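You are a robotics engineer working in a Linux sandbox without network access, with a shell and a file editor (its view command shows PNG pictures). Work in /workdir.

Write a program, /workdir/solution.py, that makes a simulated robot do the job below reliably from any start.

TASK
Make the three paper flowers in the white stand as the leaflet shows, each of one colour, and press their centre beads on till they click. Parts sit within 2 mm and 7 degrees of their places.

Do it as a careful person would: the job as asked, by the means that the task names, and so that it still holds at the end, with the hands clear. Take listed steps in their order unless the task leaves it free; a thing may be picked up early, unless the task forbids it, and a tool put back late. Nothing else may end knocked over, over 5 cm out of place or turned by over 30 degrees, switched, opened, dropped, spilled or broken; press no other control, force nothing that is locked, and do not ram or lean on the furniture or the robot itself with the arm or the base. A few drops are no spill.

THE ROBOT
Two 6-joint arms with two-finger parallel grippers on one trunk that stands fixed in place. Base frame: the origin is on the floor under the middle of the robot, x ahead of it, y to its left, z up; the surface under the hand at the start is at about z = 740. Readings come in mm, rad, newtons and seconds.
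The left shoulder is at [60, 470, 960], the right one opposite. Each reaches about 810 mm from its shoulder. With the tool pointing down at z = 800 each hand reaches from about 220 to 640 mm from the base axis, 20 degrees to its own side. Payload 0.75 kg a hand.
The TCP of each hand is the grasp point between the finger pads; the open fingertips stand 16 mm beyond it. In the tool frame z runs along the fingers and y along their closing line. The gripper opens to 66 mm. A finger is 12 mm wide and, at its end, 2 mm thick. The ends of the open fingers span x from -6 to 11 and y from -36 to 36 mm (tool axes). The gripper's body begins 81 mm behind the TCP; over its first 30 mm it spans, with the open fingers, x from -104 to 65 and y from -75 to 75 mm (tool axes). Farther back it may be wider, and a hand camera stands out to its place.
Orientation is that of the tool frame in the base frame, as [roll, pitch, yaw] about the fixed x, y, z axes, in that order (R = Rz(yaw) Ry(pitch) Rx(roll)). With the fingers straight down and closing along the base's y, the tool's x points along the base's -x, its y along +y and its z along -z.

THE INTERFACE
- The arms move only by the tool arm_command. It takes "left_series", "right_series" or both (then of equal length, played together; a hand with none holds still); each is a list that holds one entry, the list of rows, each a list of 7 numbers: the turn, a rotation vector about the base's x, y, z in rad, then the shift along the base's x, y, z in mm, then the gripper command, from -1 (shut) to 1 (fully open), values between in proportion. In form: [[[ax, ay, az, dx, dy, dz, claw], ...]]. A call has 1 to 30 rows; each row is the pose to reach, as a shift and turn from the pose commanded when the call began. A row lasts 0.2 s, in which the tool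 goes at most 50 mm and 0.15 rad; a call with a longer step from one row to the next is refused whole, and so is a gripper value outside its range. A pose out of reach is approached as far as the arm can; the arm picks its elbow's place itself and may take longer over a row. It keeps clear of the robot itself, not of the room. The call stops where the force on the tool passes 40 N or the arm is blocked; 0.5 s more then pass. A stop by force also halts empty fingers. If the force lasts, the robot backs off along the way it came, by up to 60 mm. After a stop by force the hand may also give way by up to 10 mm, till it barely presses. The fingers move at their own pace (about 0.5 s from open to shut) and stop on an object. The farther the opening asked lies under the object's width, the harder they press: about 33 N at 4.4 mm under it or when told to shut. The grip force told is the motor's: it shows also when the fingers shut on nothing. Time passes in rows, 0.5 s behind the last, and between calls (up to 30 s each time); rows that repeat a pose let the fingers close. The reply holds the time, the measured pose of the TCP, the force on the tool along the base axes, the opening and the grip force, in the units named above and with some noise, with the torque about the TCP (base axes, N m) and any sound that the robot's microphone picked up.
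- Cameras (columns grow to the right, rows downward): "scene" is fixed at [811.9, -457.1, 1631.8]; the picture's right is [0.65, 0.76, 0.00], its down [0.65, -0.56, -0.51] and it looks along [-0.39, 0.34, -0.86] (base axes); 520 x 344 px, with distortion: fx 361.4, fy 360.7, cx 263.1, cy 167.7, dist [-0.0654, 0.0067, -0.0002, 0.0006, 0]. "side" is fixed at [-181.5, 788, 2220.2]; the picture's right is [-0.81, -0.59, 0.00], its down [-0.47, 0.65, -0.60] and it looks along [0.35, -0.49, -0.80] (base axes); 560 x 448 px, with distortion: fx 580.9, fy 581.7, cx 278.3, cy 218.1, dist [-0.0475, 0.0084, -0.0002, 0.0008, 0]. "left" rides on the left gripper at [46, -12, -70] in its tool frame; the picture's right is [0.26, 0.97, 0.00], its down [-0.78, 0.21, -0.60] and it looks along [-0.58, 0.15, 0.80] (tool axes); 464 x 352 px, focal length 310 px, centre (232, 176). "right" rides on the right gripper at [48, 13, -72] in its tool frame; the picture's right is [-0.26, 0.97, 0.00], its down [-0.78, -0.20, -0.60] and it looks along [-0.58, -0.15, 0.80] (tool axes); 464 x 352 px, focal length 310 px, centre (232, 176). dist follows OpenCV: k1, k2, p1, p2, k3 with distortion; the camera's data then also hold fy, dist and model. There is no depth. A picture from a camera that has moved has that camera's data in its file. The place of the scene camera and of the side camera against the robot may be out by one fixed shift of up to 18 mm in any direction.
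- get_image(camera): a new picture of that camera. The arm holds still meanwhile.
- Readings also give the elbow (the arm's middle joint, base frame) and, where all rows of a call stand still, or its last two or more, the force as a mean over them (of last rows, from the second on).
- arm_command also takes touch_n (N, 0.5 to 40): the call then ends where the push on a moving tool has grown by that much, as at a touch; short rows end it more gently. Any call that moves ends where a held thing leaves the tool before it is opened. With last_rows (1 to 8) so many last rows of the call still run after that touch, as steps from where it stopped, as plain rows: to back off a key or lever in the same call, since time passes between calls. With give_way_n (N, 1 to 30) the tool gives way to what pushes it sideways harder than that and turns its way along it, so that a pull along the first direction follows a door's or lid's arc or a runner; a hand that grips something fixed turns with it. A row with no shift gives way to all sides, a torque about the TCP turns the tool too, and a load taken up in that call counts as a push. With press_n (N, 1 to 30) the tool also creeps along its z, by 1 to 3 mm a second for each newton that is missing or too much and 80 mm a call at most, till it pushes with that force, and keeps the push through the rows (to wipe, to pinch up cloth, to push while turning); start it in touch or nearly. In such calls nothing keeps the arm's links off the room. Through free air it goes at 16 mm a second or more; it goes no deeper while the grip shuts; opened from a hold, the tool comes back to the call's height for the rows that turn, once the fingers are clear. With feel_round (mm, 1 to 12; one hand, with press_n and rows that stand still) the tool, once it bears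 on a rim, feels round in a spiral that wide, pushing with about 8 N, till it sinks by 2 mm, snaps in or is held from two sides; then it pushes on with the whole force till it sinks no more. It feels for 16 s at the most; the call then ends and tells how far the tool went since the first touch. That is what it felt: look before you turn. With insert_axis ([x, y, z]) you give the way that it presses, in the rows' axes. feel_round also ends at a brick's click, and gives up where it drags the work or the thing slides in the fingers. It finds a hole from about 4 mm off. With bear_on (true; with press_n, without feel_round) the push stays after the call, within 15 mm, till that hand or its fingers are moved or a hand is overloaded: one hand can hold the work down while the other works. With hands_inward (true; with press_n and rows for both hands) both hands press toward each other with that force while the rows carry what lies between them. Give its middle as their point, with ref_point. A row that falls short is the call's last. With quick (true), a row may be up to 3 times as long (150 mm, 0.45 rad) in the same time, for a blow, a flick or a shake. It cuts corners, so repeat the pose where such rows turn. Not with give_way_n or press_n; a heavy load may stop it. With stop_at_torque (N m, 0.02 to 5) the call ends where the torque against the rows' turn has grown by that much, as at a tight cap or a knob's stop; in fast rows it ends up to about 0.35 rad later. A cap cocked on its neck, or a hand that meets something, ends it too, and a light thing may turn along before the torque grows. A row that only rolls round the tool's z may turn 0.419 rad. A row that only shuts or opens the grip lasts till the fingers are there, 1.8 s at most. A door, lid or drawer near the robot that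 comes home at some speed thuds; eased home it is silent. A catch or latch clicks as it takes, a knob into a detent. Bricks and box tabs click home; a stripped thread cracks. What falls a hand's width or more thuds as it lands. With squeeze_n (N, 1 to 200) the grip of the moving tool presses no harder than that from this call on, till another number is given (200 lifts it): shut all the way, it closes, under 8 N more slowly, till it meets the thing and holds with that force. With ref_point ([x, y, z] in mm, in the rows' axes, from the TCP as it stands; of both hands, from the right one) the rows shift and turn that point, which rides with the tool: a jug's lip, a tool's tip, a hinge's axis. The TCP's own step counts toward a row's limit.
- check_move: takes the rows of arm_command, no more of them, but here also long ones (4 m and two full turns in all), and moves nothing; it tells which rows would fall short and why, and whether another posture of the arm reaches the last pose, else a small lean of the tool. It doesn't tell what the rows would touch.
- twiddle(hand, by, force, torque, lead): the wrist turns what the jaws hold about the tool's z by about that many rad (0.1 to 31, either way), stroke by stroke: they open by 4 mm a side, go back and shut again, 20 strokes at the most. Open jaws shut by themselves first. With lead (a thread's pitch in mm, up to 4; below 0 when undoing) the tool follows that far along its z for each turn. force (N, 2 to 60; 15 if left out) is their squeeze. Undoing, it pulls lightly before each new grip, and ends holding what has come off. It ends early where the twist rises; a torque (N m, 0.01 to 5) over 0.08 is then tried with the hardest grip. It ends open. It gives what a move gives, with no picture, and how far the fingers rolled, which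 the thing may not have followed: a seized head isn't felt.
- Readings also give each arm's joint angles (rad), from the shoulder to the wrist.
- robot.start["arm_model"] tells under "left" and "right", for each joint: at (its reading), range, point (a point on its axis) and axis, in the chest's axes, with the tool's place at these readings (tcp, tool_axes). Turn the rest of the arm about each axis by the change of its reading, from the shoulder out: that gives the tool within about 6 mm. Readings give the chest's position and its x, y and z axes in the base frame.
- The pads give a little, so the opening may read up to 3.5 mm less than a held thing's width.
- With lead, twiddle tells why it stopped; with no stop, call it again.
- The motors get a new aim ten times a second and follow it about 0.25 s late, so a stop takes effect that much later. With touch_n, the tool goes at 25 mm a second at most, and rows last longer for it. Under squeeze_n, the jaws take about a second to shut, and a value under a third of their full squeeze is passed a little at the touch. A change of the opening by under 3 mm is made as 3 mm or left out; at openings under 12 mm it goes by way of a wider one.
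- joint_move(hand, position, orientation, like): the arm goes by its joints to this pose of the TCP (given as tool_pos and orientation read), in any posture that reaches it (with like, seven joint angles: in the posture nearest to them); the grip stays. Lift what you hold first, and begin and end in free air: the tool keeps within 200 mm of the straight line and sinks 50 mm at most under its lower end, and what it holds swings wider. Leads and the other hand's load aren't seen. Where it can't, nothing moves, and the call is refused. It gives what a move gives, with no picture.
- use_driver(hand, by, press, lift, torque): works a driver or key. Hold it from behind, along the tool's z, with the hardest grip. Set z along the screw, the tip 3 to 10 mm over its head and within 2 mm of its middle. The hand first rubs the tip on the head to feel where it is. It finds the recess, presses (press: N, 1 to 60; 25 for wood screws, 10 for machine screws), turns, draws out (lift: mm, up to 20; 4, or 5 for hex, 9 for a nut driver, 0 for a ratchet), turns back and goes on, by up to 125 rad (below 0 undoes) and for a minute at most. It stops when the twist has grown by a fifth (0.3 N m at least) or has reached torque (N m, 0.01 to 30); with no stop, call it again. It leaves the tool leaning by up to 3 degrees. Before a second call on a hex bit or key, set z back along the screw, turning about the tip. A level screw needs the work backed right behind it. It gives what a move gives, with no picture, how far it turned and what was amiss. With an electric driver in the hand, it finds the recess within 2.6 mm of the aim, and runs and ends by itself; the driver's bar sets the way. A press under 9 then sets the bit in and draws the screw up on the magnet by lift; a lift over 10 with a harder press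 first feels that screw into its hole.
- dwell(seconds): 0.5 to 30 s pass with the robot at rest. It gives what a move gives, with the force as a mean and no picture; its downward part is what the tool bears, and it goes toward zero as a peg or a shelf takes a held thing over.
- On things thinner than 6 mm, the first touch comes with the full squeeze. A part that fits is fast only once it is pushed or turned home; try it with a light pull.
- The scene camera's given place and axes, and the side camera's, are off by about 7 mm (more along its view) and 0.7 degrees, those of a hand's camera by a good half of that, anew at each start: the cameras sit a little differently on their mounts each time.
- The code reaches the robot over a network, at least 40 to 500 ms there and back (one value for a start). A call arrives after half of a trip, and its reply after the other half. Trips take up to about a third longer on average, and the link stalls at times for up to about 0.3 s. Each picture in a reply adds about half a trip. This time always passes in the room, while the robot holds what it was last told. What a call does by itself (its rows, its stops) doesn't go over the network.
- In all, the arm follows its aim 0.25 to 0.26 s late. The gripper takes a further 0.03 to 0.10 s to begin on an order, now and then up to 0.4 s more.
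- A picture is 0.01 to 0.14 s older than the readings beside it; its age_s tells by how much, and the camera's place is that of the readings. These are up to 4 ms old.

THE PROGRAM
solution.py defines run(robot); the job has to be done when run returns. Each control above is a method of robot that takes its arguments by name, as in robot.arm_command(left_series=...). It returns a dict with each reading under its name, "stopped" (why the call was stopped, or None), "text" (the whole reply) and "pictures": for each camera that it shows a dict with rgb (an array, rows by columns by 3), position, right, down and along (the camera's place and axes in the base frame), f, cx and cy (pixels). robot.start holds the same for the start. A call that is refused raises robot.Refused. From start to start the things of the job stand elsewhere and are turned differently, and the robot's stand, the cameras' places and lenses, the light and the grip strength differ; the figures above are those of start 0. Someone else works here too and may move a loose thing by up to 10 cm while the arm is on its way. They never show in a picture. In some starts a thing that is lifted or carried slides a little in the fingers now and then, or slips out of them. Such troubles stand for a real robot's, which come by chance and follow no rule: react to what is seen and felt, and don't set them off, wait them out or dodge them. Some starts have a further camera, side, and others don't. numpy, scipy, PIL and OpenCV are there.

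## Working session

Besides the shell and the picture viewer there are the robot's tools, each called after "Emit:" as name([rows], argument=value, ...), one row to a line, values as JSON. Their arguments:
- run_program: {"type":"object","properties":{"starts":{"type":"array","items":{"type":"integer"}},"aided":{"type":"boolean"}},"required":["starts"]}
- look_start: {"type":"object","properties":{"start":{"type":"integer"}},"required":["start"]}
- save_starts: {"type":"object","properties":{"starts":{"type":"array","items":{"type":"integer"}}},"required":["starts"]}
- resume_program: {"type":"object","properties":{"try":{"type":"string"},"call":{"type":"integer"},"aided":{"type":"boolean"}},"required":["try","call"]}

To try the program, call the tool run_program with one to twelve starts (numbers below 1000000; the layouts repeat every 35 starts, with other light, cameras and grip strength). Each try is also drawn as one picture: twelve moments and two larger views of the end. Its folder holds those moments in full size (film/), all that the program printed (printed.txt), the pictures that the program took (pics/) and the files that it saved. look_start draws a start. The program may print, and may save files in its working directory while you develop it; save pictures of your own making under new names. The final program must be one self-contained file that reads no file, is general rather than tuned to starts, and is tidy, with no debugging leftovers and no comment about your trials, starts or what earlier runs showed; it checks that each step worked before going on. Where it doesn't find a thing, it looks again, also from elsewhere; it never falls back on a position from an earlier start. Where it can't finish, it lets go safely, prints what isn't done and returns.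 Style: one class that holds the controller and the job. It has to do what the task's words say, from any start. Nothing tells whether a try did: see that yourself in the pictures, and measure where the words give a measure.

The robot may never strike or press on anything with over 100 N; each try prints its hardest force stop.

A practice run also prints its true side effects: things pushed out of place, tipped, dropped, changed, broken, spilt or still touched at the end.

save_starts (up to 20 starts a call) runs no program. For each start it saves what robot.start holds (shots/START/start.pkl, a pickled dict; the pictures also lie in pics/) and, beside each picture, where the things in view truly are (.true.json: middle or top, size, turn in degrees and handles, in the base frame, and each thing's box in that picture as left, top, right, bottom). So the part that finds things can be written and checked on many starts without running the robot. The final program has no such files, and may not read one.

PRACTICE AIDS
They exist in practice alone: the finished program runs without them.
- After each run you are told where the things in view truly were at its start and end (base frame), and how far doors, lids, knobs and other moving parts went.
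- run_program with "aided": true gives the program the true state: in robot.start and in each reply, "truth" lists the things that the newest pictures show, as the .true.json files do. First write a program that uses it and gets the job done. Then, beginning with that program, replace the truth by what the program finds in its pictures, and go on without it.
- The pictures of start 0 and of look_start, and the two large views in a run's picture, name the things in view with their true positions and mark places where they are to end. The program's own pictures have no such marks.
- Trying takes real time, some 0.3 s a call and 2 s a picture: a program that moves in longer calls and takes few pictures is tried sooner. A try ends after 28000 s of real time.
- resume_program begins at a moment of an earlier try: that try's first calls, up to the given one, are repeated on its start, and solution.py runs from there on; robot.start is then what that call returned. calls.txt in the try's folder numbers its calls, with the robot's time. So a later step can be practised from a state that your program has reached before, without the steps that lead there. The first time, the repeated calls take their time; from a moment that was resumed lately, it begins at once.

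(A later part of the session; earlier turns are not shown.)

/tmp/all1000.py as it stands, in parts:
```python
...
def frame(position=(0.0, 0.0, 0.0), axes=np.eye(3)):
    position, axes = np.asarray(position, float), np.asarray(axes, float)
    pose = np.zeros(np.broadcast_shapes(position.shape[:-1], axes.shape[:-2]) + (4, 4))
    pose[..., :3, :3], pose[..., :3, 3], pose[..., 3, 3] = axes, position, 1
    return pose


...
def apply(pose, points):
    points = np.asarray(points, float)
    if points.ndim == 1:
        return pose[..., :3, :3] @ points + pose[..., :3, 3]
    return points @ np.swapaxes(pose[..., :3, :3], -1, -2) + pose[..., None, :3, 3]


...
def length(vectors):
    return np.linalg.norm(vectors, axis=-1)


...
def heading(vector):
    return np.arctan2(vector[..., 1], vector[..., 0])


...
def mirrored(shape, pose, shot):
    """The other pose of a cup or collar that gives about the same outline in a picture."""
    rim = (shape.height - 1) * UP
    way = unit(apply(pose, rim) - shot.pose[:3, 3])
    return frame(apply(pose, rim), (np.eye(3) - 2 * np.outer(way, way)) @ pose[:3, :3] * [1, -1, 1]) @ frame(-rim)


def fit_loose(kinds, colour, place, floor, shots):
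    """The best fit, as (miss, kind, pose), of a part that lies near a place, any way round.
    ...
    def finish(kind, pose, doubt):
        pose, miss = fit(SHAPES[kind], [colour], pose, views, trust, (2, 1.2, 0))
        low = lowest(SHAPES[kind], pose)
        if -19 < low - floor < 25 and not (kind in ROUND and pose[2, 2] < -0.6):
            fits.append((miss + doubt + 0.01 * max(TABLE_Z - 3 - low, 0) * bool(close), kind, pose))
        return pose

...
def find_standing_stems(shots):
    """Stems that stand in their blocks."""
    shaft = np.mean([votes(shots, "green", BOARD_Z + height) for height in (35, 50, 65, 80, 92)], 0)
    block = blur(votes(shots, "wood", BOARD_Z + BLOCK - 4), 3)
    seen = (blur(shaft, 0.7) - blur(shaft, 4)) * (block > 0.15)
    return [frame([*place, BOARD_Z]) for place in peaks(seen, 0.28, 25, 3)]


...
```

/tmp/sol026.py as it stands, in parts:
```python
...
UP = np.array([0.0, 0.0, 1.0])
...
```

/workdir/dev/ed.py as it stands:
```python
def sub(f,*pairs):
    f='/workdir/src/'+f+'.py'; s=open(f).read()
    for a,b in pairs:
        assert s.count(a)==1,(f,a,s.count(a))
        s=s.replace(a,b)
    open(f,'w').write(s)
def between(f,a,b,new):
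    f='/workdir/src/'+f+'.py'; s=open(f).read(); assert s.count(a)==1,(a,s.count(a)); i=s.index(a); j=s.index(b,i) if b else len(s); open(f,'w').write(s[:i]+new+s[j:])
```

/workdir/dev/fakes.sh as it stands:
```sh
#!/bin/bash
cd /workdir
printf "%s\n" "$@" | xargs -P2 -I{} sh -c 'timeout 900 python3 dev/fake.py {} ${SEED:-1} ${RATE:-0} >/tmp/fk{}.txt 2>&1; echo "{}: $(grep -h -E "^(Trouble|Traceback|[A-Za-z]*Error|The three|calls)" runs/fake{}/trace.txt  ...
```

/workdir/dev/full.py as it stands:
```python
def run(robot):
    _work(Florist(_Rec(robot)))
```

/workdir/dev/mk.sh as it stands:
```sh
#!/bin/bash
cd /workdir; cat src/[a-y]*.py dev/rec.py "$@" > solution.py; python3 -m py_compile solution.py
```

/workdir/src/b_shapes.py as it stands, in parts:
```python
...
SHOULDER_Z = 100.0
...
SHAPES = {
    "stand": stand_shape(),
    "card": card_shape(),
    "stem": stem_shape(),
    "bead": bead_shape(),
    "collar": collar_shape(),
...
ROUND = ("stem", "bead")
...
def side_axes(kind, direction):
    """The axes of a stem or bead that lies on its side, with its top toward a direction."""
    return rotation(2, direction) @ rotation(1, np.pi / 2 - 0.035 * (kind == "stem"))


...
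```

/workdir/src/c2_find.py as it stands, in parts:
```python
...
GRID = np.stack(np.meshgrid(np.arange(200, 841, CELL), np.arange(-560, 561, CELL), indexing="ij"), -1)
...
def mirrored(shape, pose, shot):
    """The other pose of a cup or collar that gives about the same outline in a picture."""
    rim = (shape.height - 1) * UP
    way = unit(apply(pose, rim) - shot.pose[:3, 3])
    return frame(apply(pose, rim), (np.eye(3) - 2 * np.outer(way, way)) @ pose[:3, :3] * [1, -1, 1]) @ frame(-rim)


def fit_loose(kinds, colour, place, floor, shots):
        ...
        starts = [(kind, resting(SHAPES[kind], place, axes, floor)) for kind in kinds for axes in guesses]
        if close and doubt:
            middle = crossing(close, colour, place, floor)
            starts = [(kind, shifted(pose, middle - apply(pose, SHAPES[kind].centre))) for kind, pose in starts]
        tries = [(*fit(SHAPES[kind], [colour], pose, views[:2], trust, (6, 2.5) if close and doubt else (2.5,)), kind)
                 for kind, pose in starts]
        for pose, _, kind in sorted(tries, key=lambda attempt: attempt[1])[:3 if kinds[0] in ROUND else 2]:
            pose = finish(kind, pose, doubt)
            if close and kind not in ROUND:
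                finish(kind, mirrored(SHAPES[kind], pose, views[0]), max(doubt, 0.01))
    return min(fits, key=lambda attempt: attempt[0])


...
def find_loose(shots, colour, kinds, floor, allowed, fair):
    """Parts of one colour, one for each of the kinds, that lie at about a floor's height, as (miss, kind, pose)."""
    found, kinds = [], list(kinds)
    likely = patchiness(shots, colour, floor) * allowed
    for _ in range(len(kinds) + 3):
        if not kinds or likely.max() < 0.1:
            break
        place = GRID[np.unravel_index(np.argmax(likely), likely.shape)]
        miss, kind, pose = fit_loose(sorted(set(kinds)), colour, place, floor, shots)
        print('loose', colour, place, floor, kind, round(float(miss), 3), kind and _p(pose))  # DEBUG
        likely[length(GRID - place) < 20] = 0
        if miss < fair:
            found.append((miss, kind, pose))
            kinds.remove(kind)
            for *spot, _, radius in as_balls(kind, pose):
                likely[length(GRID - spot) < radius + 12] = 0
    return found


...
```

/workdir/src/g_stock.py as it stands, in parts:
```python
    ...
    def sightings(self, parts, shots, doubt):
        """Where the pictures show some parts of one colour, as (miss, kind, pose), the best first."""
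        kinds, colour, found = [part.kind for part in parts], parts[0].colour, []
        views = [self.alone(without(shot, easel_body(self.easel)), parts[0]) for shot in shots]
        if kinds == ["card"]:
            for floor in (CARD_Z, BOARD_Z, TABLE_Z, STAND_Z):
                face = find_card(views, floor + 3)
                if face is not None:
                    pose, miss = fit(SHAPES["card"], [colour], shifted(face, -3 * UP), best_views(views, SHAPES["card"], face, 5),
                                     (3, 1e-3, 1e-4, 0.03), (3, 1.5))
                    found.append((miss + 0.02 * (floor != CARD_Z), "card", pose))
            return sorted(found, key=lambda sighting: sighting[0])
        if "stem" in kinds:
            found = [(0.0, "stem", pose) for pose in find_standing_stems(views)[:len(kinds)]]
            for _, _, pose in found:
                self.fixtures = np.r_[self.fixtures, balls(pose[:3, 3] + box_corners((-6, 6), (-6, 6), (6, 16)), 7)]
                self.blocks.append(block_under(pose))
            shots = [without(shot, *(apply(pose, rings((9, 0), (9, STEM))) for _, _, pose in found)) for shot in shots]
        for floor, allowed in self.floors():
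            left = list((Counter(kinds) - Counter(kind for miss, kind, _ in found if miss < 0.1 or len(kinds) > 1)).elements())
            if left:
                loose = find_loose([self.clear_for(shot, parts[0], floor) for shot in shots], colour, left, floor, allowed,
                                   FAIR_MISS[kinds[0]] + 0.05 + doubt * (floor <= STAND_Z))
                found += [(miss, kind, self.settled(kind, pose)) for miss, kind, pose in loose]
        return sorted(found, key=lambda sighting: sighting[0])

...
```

```bash
cd /workdir && for k in 2 10; do echo "--- $k"; awk '/left the tool\)/{f=1} f' runs/fake$k/trace.txt | grep -v "   pic\|lowered\|travel\|stem found\|score\|^rim" | head -62 | cut -c1-150 ; done
```

```text
--- 2
Trouble: the right arm stopped (the held thing left the tool).
A stem has left the hand.
== call 30 t 47 stem pink
loose green [382.  46.] 745.0 None 9.0 None
loose green [358.  56.] 745.0 stem 0.015 [315.0, 78.4, 743.8] tilt 88.2 az -24 yaw -23.4
patches [(0.38, [382.0, 46.0, 755.0]), (0.32, [328.0, 70.0, 755.0])]
== call 44 t 80 stem pink
plan stem right cost 0.5 take 0.3 grasp 0 direct
   FAKE moved bead brown [ -7.93 -38.45   0.  ]
shut stem right 6 miss [ 0.2 -0.1  0.3] [472.2, -439.6, 832.4] tilt 55.0 az 90 yaw 90.0
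load stem (array([0.5, 0.9, 1.2]), array([ 1. , -0.1, -0. ])) 6
== call 52 t 97 stem pink
load stem (array([ 0.3, -0. , -0. ]), array([-0. , -0.2, -0. ])) 6
sight [ 0.  -0.3  0. ]
watcher [353.7, 44.9, 935.4] tilt 23.0 az -120 yaw 60.0 0.3 [ -67. -179.   -0.]
load stem (array([-0.,  0., -0.]), array([-0.,  0.,  0.])) 6
shaft [ 1.7 -0.2] 0.85
watch [-0.7  0.   0. ] [ 0.78 -0.63  0.  ] [ 0.3  0.3 16.8]
load stem (array([-1.4,  1.1, -0. ]), array([ 0.6,  0.8, -0. ])) 6
load stem (array([0., 0., 0.]), array([ 0., -0.,  0.])) 6
   FAKE on stem [0.3, -0.2, 20.7] tilt 0.9 az -17 yaw -119.7
== call 69 t 122 stem pink
lean pink [-0.5  0.1  0. ]
== call 70 t 122 stem purple
plan stem right cost 0.5 take 0.2 grasp 0 direct
shut stem right 6 miss [-0.1  0.3 -0.2] [534.6, -437.9, 832.4] tilt 55.0 az 90 yaw 90.0
load stem (array([0. , 0.5, 1.1]), array([ 0.8,  0.2, -0. ])) 6
== call 78 t 137 stem purple
load stem (array([ 0.3,  0.1, -0. ]), array([ 0.1, -0.2,  0. ])) 6
sight [0.  0.8 0. ]
watcher [341.8, -44.4, 935.4] tilt 23.0 az -30 yaw 150.0 2.8 [179. -67.  -0.]
load stem (array([-0.3, -0. ,  0. ]), array([-0. ,  0.2, -0. ])) 6
shaft [-1.  -0.6] 0.76
watch [ 0.4 -1.   0. ] [ 0.36 -0.93  0.  ] [-2.8 -1.6 13.3]
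load stem (array([ 0.4, -1. , -0. ]), array([-0.6, -0.2,  0. ])) 6
load stem (array([-0.,  0., -0.]), array([ 0., -0., -0.])) 6
   FAKE on stem [-1.0, 0.5, 20.3] tilt 0.9 az -70 yaw -149.6
== call 97 t 171 stem purple
lean purple [-0.7  0.2  0. ]
== call 98 t 171 stem yellow
plan stem left cost 0.7 take 0.3 grasp 0 direct
check stem [404.0, 34.0, 748.0] tilt 0.0 az 0 yaw 0.0 -> [400.4, 32.4, 748.0] tilt 0.0 az 0 yaw -0.0 0.993
Trouble: the stem isn't where it was.
== call 102 t 182 stem yellow
loose green [366.  56.] 745.0 stem 0.002 [315.0, 78.6, 743.2] tilt 87.8 az -24 yaw -27.9
== call 107 t 193 stem yellow
plan stem left cost 6.8 take 1.2 grasp 7 relay
check stem [315.0, 78.6, 743.5] tilt 88.0 az -24 yaw -24.2 -> [315.1, 78.5, 743.5] tilt 88.0 az -24 yaw -24.2 0.002
   FAKE touch -2.7 at [398.  40. 764.   7.] [382.9, 47.9, 759.3] tilt 1.7 az -17 yaw -24.4
   FAKE touch -2.6 at [398.  40. 764.   7.] [382.9, 47.9, 759.3] tilt 1.7 az -16 yaw -24.4
shut stem left 6 miss [-0.1  0.  -0.1] [382.8, 48.0, 759.1] tilt 2.0 az -24 yaw -24.2
load stem None 6
== call 114 t 204 stem yellow
put down [439.0, 428.7, 743.5] tilt 88.0 az 60 yaw 60.0 [476.2, 493.1, 760.8] tilt 1.7 az 60 yaw 60.0 5.6
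   FAKE fell stem [438.9, 428.5, 743.5] tilt 88.0 az 60 yaw 60.2 side
== call 119 t 215 stem yellow
loose green [482. 504.] 745.0 stem 0.36 [502.8, 538.9, 733.1] tilt 79.4 az -120 yaw -115.9
loose green [470. 484.] 745.0 stem 0.015 [438.8, 428.3, 743.2] tilt 87.7 az 60 yaw 65.8
== call 123 t 219 stem yellow
plan stem left cost 0.5 take 0.1 grasp 5 direct
check stem [438.8, 428.3, 743.5] tilt 88.0 az 60 yaw 60.3 -> [439.0, 428.6, 743.5] tilt 88.0 az 60 yaw 60.3 0.0
shut stem left 6 miss [ 0.1 -0.2  0.2] [479.5, 499.6, 761.1] tilt 31.0 az -120 yaw 60.3
--- 10
Trouble: the right arm stopped (the held thing left the tool).
A stem has left the hand.
== call 83 t 133 stem yellow
loose green [ 544. -184.] 745.0 stem 0.006 [571.3, -152.2, 751.4] tilt 88.0 az -130 yaw -133.1
patches [(0.39, [544.0, -184.0, 755.0]), (0.32, [514.0, -224.0, 755.0])]
loose green [ 528. -204.] 745.0 None 9.0 None
loose green [ 560. -166.] 745.0 stem 0.228 [517.5, -216.7, 754.5] tilt 88.0 az 50 yaw -131.9
loose green [ 560. -166.] 745.0 stem 0.204 [516.9, -217.4, 754.4] tilt 88.0 az 50 yaw -134.7
== call 96 t 150 stem yellow
plan stem right cost 9.5 take 1.2 grasp 7 direct
check stem [516.9, -217.4, 751.5] tilt 88.0 az 50 yaw 50.2 -> [525.3, -211.0, 779.4] tilt 43.6 az 56 yaw -127.4 0.187
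Trouble: the stem isn't where it was.
== call 100 t 162 stem yellow
loose green [ 536. -194.] 745.0 None 9.0 None
loose green [ 550. -178.] 745.0 stem 0.008 [571.3, -152.1, 751.2] tilt 87.8 az -130 yaw -134.0
== call 105 t 173 stem yellow
plan stem right cost 10.3 take 9.8 grasp 5 direct
check stem [571.3, -152.1, 751.5] tilt 88.0 az -130 yaw -129.8 -> [570.9, -152.5, 751.5] tilt 88.0 az -130 yaw -129.8 0.001
ease 53
shut stem right 53 miss [-0. -0. -0.] [518.6, -215.4, 769.1] tilt 31.0 az 50 yaw -129.8
   FAKE fell collar [488.3, -198.6, 748.0] tilt 0.0 az 0 yaw 25.6 
   FAKE touch -3.2 at [ 511.42 -208.15  753.8     2.  ] [519.2, -215.6, 769.1] tilt 31.1 az 51 yaw -130.0
   FAKE touch -3.2 at [ 511.42 -208.15  753.8     2.  ] [519.2, -215.6, 769.2] tilt 31.1 az 51 yaw -130.0
   FAKE touch -3.0 at [ 511.42 -208.15  753.8     2.  ] [519.1, -215.6, 769.1] tilt 31.1 az 51 yaw -130.0
Trouble: the fingers missed the stem.
== call 114 t 188 stem yellow
loose green [ 528. -204.] 745.0 None 9.0 None
loose green [ 542. -188.] 745.0 None 9.0 None
loose green [ 558. -168.] 745.0 stem 0.199 [581.7, -139.7, 751.2] tilt 88.1 az -130 yaw -134.0
loose green [ 530. -202.] 745.0 None 9.0 None
loose green [ 548. -180.] 745.0 stem 0.003 [571.2, -152.2, 751.6] tilt 88.0 az -130 yaw -133.2
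== call 122 t 209 stem yellow
plan stem right cost 10.3 take 9.7 grasp 5 direct
check stem [571.2, -152.2, 751.5] tilt 88.0 az -130 yaw -129.8 -> [571.4, -152.0, 751.5] tilt 88.0 az -130 yaw -129.8 0.002
   FAKE touch -2.7 at [ 512.9  -203.13  753.8     2.  ] [518.8, -214.5, 769.3] tilt 31.1 az 50 yaw -130.3
   FAKE touch -2.8 at [ 512.9  -203.13  753.8     2.  ] [518.8, -214.6, 769.1] tilt 31.1 az 50 yaw -130.3
ease 53
shut stem right 53 miss [-0.3  0.3  0. ] [519.0, -214.8, 769.1] tilt 31.0 az 50 yaw -129.8
   FAKE fell collar [488.4, -198.8, 748.0] tilt 0.0 az 0 yaw 26.2 
Trouble: the fingers missed the stem.
== call 131 t 225 stem yellow
loose green [ 528. -204.] 745.0 None 9.0 None
loose green [ 558. -168.] 745.0 stem 0.201 [581.8, -139.6, 750.9] tilt 88.1 az -130 yaw -134.1
loose green [ 528. -204.] 745.0 None 9.0 None
loose green [ 542. -188.] 745.0 stem 0.003 [571.4, -152.2, 751.1] tilt 89.3 az -128 yaw 67.9
== call 139 t 246 stem yellow
shove stem right [0.38 0.92 0.  ] 18.5 [502.2, -264.5, 776.7] tilt 12.0 az -30 yaw -30.0
== call 144 t 259 stem yellow
loose green [ 558. -168.] 745.0 stem 0.197 [516.2, -218.2, 754.6] tilt 88.0 az 50 yaw -134.0
loose green [ 538. -192.] 745.0 None 9.0 None
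loose green [ 558. -168.] 745.0 stem 0.205 [516.5, -218.0, 754.5] tilt 88.0 az 50 yaw -134.1
== call 151 t 273 stem yellow
plan stem right cost 9.5 take 1.2 grasp 7 direct
check stem [516.5, -218.0, 751.5] tilt 88.0 az 50 yaw 50.2 -> [527.6, -208.8, 782.1] tilt 40.0 az 57 yaw -127.2 0.175
Trouble: the stem isn't where it was.
== call 154 t 278 stem yellow
loose green [ 536. -194.] 745.0 None 9.0 None
loose green [ 558. -168.] 745.0 stem 0.212 [582.6, -138.7, 751.0] tilt 88.0 az -130 yaw -135.1
loose green [ 536. -194.] 745.0 None 9.0 None
loose green [ 550. -178.] 745.0 stem 0.008 [571.3, -152.1, 751.4] tilt 87.9 az -130 yaw -134.0
== call 162 t 298 stem yellow
plan stem right cost 10.3 take 9.8 grasp 5 direct
```

```bash
cd /workdir && cat > /tmp/e9.py <<'E'
exec(open('/workdir/dev/ed.py').read())
sub('g_stock',('''            found = [(0.0, "stem", pose) for pose in find_standing_stems(views)[:len(kinds)]]
''','''            found = [(0.0, "stem", pose) for pose in find_standing_stems(views) if parts[0].last is None
                     or any(length((block.mean(0) - pose[:3, 3])[:2]) < 10 for block in self.blocks)][:len(kinds)]
'''))
sub('c2_find',('''    """The other pose of a cup or collar that gives about the same outline in a picture."""
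''','''    """The other pose of a cup, a collar or a lying stem that gives about the same outline in a picture."""
    if shape is SHAPES["stem"]:
        return frame(apply(pose, SHOULDER_Z * UP), side_axes("stem", heading(-pose[:, 2])))
'''),('''            if close and kind not in ROUND:
                finish(kind, mirrored(SHAPES[kind], pose, views[0]), max(doubt, 0.01))
''','''            if kind == "stem" or (close and kind != "bead"):
                finish(kind, mirrored(SHAPES[kind], pose, views[0]), max(doubt, 0.01))
'''),('''        place = GRID[np.unravel_index(np.argmax(likely), likely.shape)]
        miss, kind, pose = fit_loose(''','''        peak = np.unravel_index(np.argmax(likely), likely.shape)
        patches = cv2.connectedComponents((likely > 0.5 * likely[peak]).astype(np.uint8))[1]
        place = GRID[patches == patches[peak]].mean(0) if "stem" in kinds else GRID[peak]
        miss, kind, pose = fit_loose('''),('''        likely[length(GRID - place) < 20] = 0
''','''        likely[length(GRID - GRID[peak]) < 20] = 0
'''))
E
python3 /tmp/e9.py; sed -n '/^def stem_shape/,/^$/p' src/b_shapes.py; RATE=0.012 SEED=3 timeout 560 dev/fakes.sh 2 9; for k in 2 9; do echo "--- $k"; awk '/left the tool\)/{f=1} f' runs/fake$k/trace.txt | grep  "^loose\|Trouble\|FAKE\|^check stem\|^plan stem\|^put" | head -32 | cut -c1-150 ; done
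```

```text
def stem_shape():
    """The green stalk; its wooden pin counts as an obstacle only."""
    solids = [rings((3.1, 0), (3.5, 0.5), (3.5, 92)), rings((3.5, 92), (7, SHOULDER_Z - 0.5), (7, SHOULDER_Z))]
    body = np.r_[balls(box_corners([0], [0], np.arange(3, STEM, 6)), 3.7), [[0, 0, SHOULDER_Z - 3, 7]]]
    return make_shape(solids, radius=3.5, height=STEM, balls=body)

2: 2 the right arm stopped (the held thing left the tool). 2 the left arm stopped (the held thing left the tool). the right arm stopped (the held thing left the tool). The three flowers are made. calls 727 t 1199  0 touches
9: the right arm stopped (the held thing left the tool). the stem isn't in its place. 2 a green stem isn't seen. no grasp is found for a green stem. 4 a green stem isn't seen. no grasp is found for a green stem. a green stem isn't seen. 3 the stem isn't where it was. Traceback (most recent call last):  0 touches
--- 2
Trouble: the right arm stopped (the held thing left the tool).
loose green [362.45  54.44] 745.0 stem 0.015 [315.2, 78.5, 743.6] tilt 88.3 az -24 yaw -23.1
loose green [362.54  56.17] 745.0 stem 0.011 [315.0, 78.6, 743.4] tilt 87.9 az -24 yaw -23.3
plan stem right cost 0.5 take 0.3 grasp 0 direct
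   FAKE moved bead brown [ -7.93 -38.45   0.  ]
   FAKE on stem [-0.4, -0.4, 21.3] tilt 1.0 az -10 yaw -119.8
plan stem right cost 0.5 take 0.2 grasp 0 direct
   FAKE on stem [-2.2, 1.6, 20.4] tilt 1.1 az -67 yaw -149.5
plan stem left cost 8.7 take 0.1 grasp 7 direct
check stem [315.0, 78.6, 743.5] tilt 88.0 az -24 yaw -24.3 -> [315.1, 78.5, 743.5] tilt 88.0 az -24 yaw -24.3 0.001
   FAKE on stem [-1.5, -1.1, 4.3] tilt 0.7 az 69 yaw 74.6
   FAKE on collar [0.5, 0.1, 102.7] tilt 0.4 az -142 yaw -149.9
   FAKE fell collar [535.9, -102.5, 740.0] tilt 0.0 az 0 yaw 3.5 
Trouble: the right arm stopped (the held thing left the tool).
loose green [ 536. -106.] 745.0 collar 0.0 [535.9, -102.5, 740.0] tilt 0.1 az -48 yaw 3.5
loose green [ 538. -104.] 745.0 collar 0.002 [535.9, -102.5, 740.0] tilt 0.2 az -62 yaw 3.5
   FAKE on collar [-0.3, -0.4, 102.8] tilt 1.2 az 68 yaw -150.2
   FAKE on collar [0.4, -0.1, 102.7] tilt 0.2 az -16 yaw -150.5
   FAKE fell large [395.6, 157.2, 748.0] tilt 0.0 az 0 yaw 3.9 
Trouble: the left arm stopped (the held thing left the tool).
loose pink [388. 164.] 745.0 large 0.02 [395.5, 157.2, 747.8] tilt 0.6 az 2 yaw 4.0
loose pink [396. 168.] 745.0 large 0.03 [395.5, 157.8, 747.6] tilt 3.8 az -79 yaw 3.5
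   FAKE on large [1.0, 0.4, 111.3] tilt 1.1 az -28 yaw -120.0
   FAKE on large [-0.4, -0.4, 111.7] tilt 0.3 az 136 yaw -59.8
   FAKE on large [-0.2, 0.3, 111.1] tilt 0.8 az -82 yaw 119.8
   FAKE on middle [0.7, 0.1, 118.7] tilt 0.3 az -46 yaw -30.1
   FAKE on middle [0.3, 0.1, 116.9] tilt 0.7 az 37 yaw -90.2
   FAKE on middle [0.6, 0.1, 117.8] tilt 1.0 az -26 yaw -90.1
   FAKE fell small [393.1, -170.5, 740.0] tilt 0.0 az 0 yaw 46.8 
Trouble: the left arm stopped (the held thing left the tool).
loose pink [ 392. -170.] 745.0 small 0.014 [393.1, -170.5, 740.1] tilt 0.5 az 143 yaw -13.0
loose pink [ 394. -170.] 745.0 small 0.012 [393.1, -170.5, 740.1] tilt 0.1 az -87 yaw 46.8
--- 9
Trouble: the right arm stopped (the held thing left the tool).
loose green [435.81  58.81] 745.0 stem 0.004 [384.5, 74.4, 743.1] tilt 87.9 az -14 yaw -18.6
loose green [434.6   60.53] 745.0 stem 0.011 [384.6, 74.5, 742.3] tilt 87.6 az -14 yaw 30.0
plan stem left cost 9.5 take 1.1 grasp 7 direct
check stem [384.6, 74.5, 743.5] tilt 88.0 az -14 yaw -14.0 -> [384.7, 74.3, 743.5] tilt 88.0 az -14 yaw -14.0 0.001
   FAKE fell stem [468.9, 11.9, 790.5] tilt 88.0 az -137 yaw -136.7 side
Trouble: the stem isn't in its place.
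loose green [465.79   6.42] 787.0 stem 0.942 [471.4, 56.9, 772.3] tilt 71.3 az -94 yaw -92.7
loose green [465.76   6.71] 787.0 stem 0.958 [487.7, 55.7, 775.9] tilt 82.5 az -114 yaw -112.4
loose green [465.79   6.42] 787.0 stem 0.94 [445.3, -26.3, 795.6] tilt 83.1 az 60 yaw -116.2
loose green [476.68  28.3 ] 745.0 stem 0.414 [486.9, 37.6, 738.8] tilt 58.4 az -135 yaw -133.8
loose green [465.23   6.26] 787.0 stem 0.941 [437.1, -25.9, 793.9] tilt 85.3 az 51 yaw -127.7
loose green [383.81 -63.17] 745.0 None 9.0 None
loose green [399.27 -52.97] 787.0 None 9.0 None
loose green [383.81 -63.17] 745.0 None 9.0 None
loose green [399.27 -52.97] 787.0 None 9.0 None
loose green [465.76   6.71] 787.0 stem 0.968 [444.8, -31.0, 791.5] tilt 89.8 az 63 yaw -117.6
loose green [474.07  17.16] 745.0 stem 0.655 [466.0, 28.3, 733.2] tilt 18.6 az -88 yaw -56.2
loose green [465.94   6.79] 787.0 stem 0.962 [487.7, 56.4, 781.1] tilt 89.5 az -114 yaw -102.0
loose green [467.18  22.76] 745.0 stem 0.77 [459.8, 36.6, 728.6] tilt 25.1 az -75 yaw -54.6
loose green [465.79   6.42] 787.0 stem 0.976 [482.9, -31.8, 811.3] tilt 84.8 az 111 yaw -69.1
loose green [401.63 -89.06] 745.0 None 9.0 None
loose green [401.09 -52.73] 787.0 stem 0.86 [400.6, -29.6, 821.0] tilt 69.1 az -92 yaw 89.0
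loose green [399.81 -53.35] 787.0 stem 0.929 [423.5, -94.2, 786.7] tilt 77.0 az 122 yaw 117.4
loose green [465.53   7.27] 787.0 None 9.0 None
loose green [399.5  -52.72] 787.0 stem 0.939 [372.5, -9.8, 787.6] tilt 80.4 az -60 yaw -62.9
loose green [495.77  32.81] 745.0 None 9.0 None
loose green [463.81   6.1 ] 787.0 None 9.0 None
loose green [496.  33.] 745.0 stem 0.792 [466.6, 9.1, 771.5] tilt 69.7 az 38 yaw -140.8
loose green [463.81   6.1 ] 787.0 None 9.0 None
Trouble: a green stem isn't seen.
loose green [397.95 -93.26] 745.0 None 9.0 None
```

```bash
cd /workdir && cp -r src src_old8 && dev/mk.sh dev/full.py
```

```text
(no output)
```

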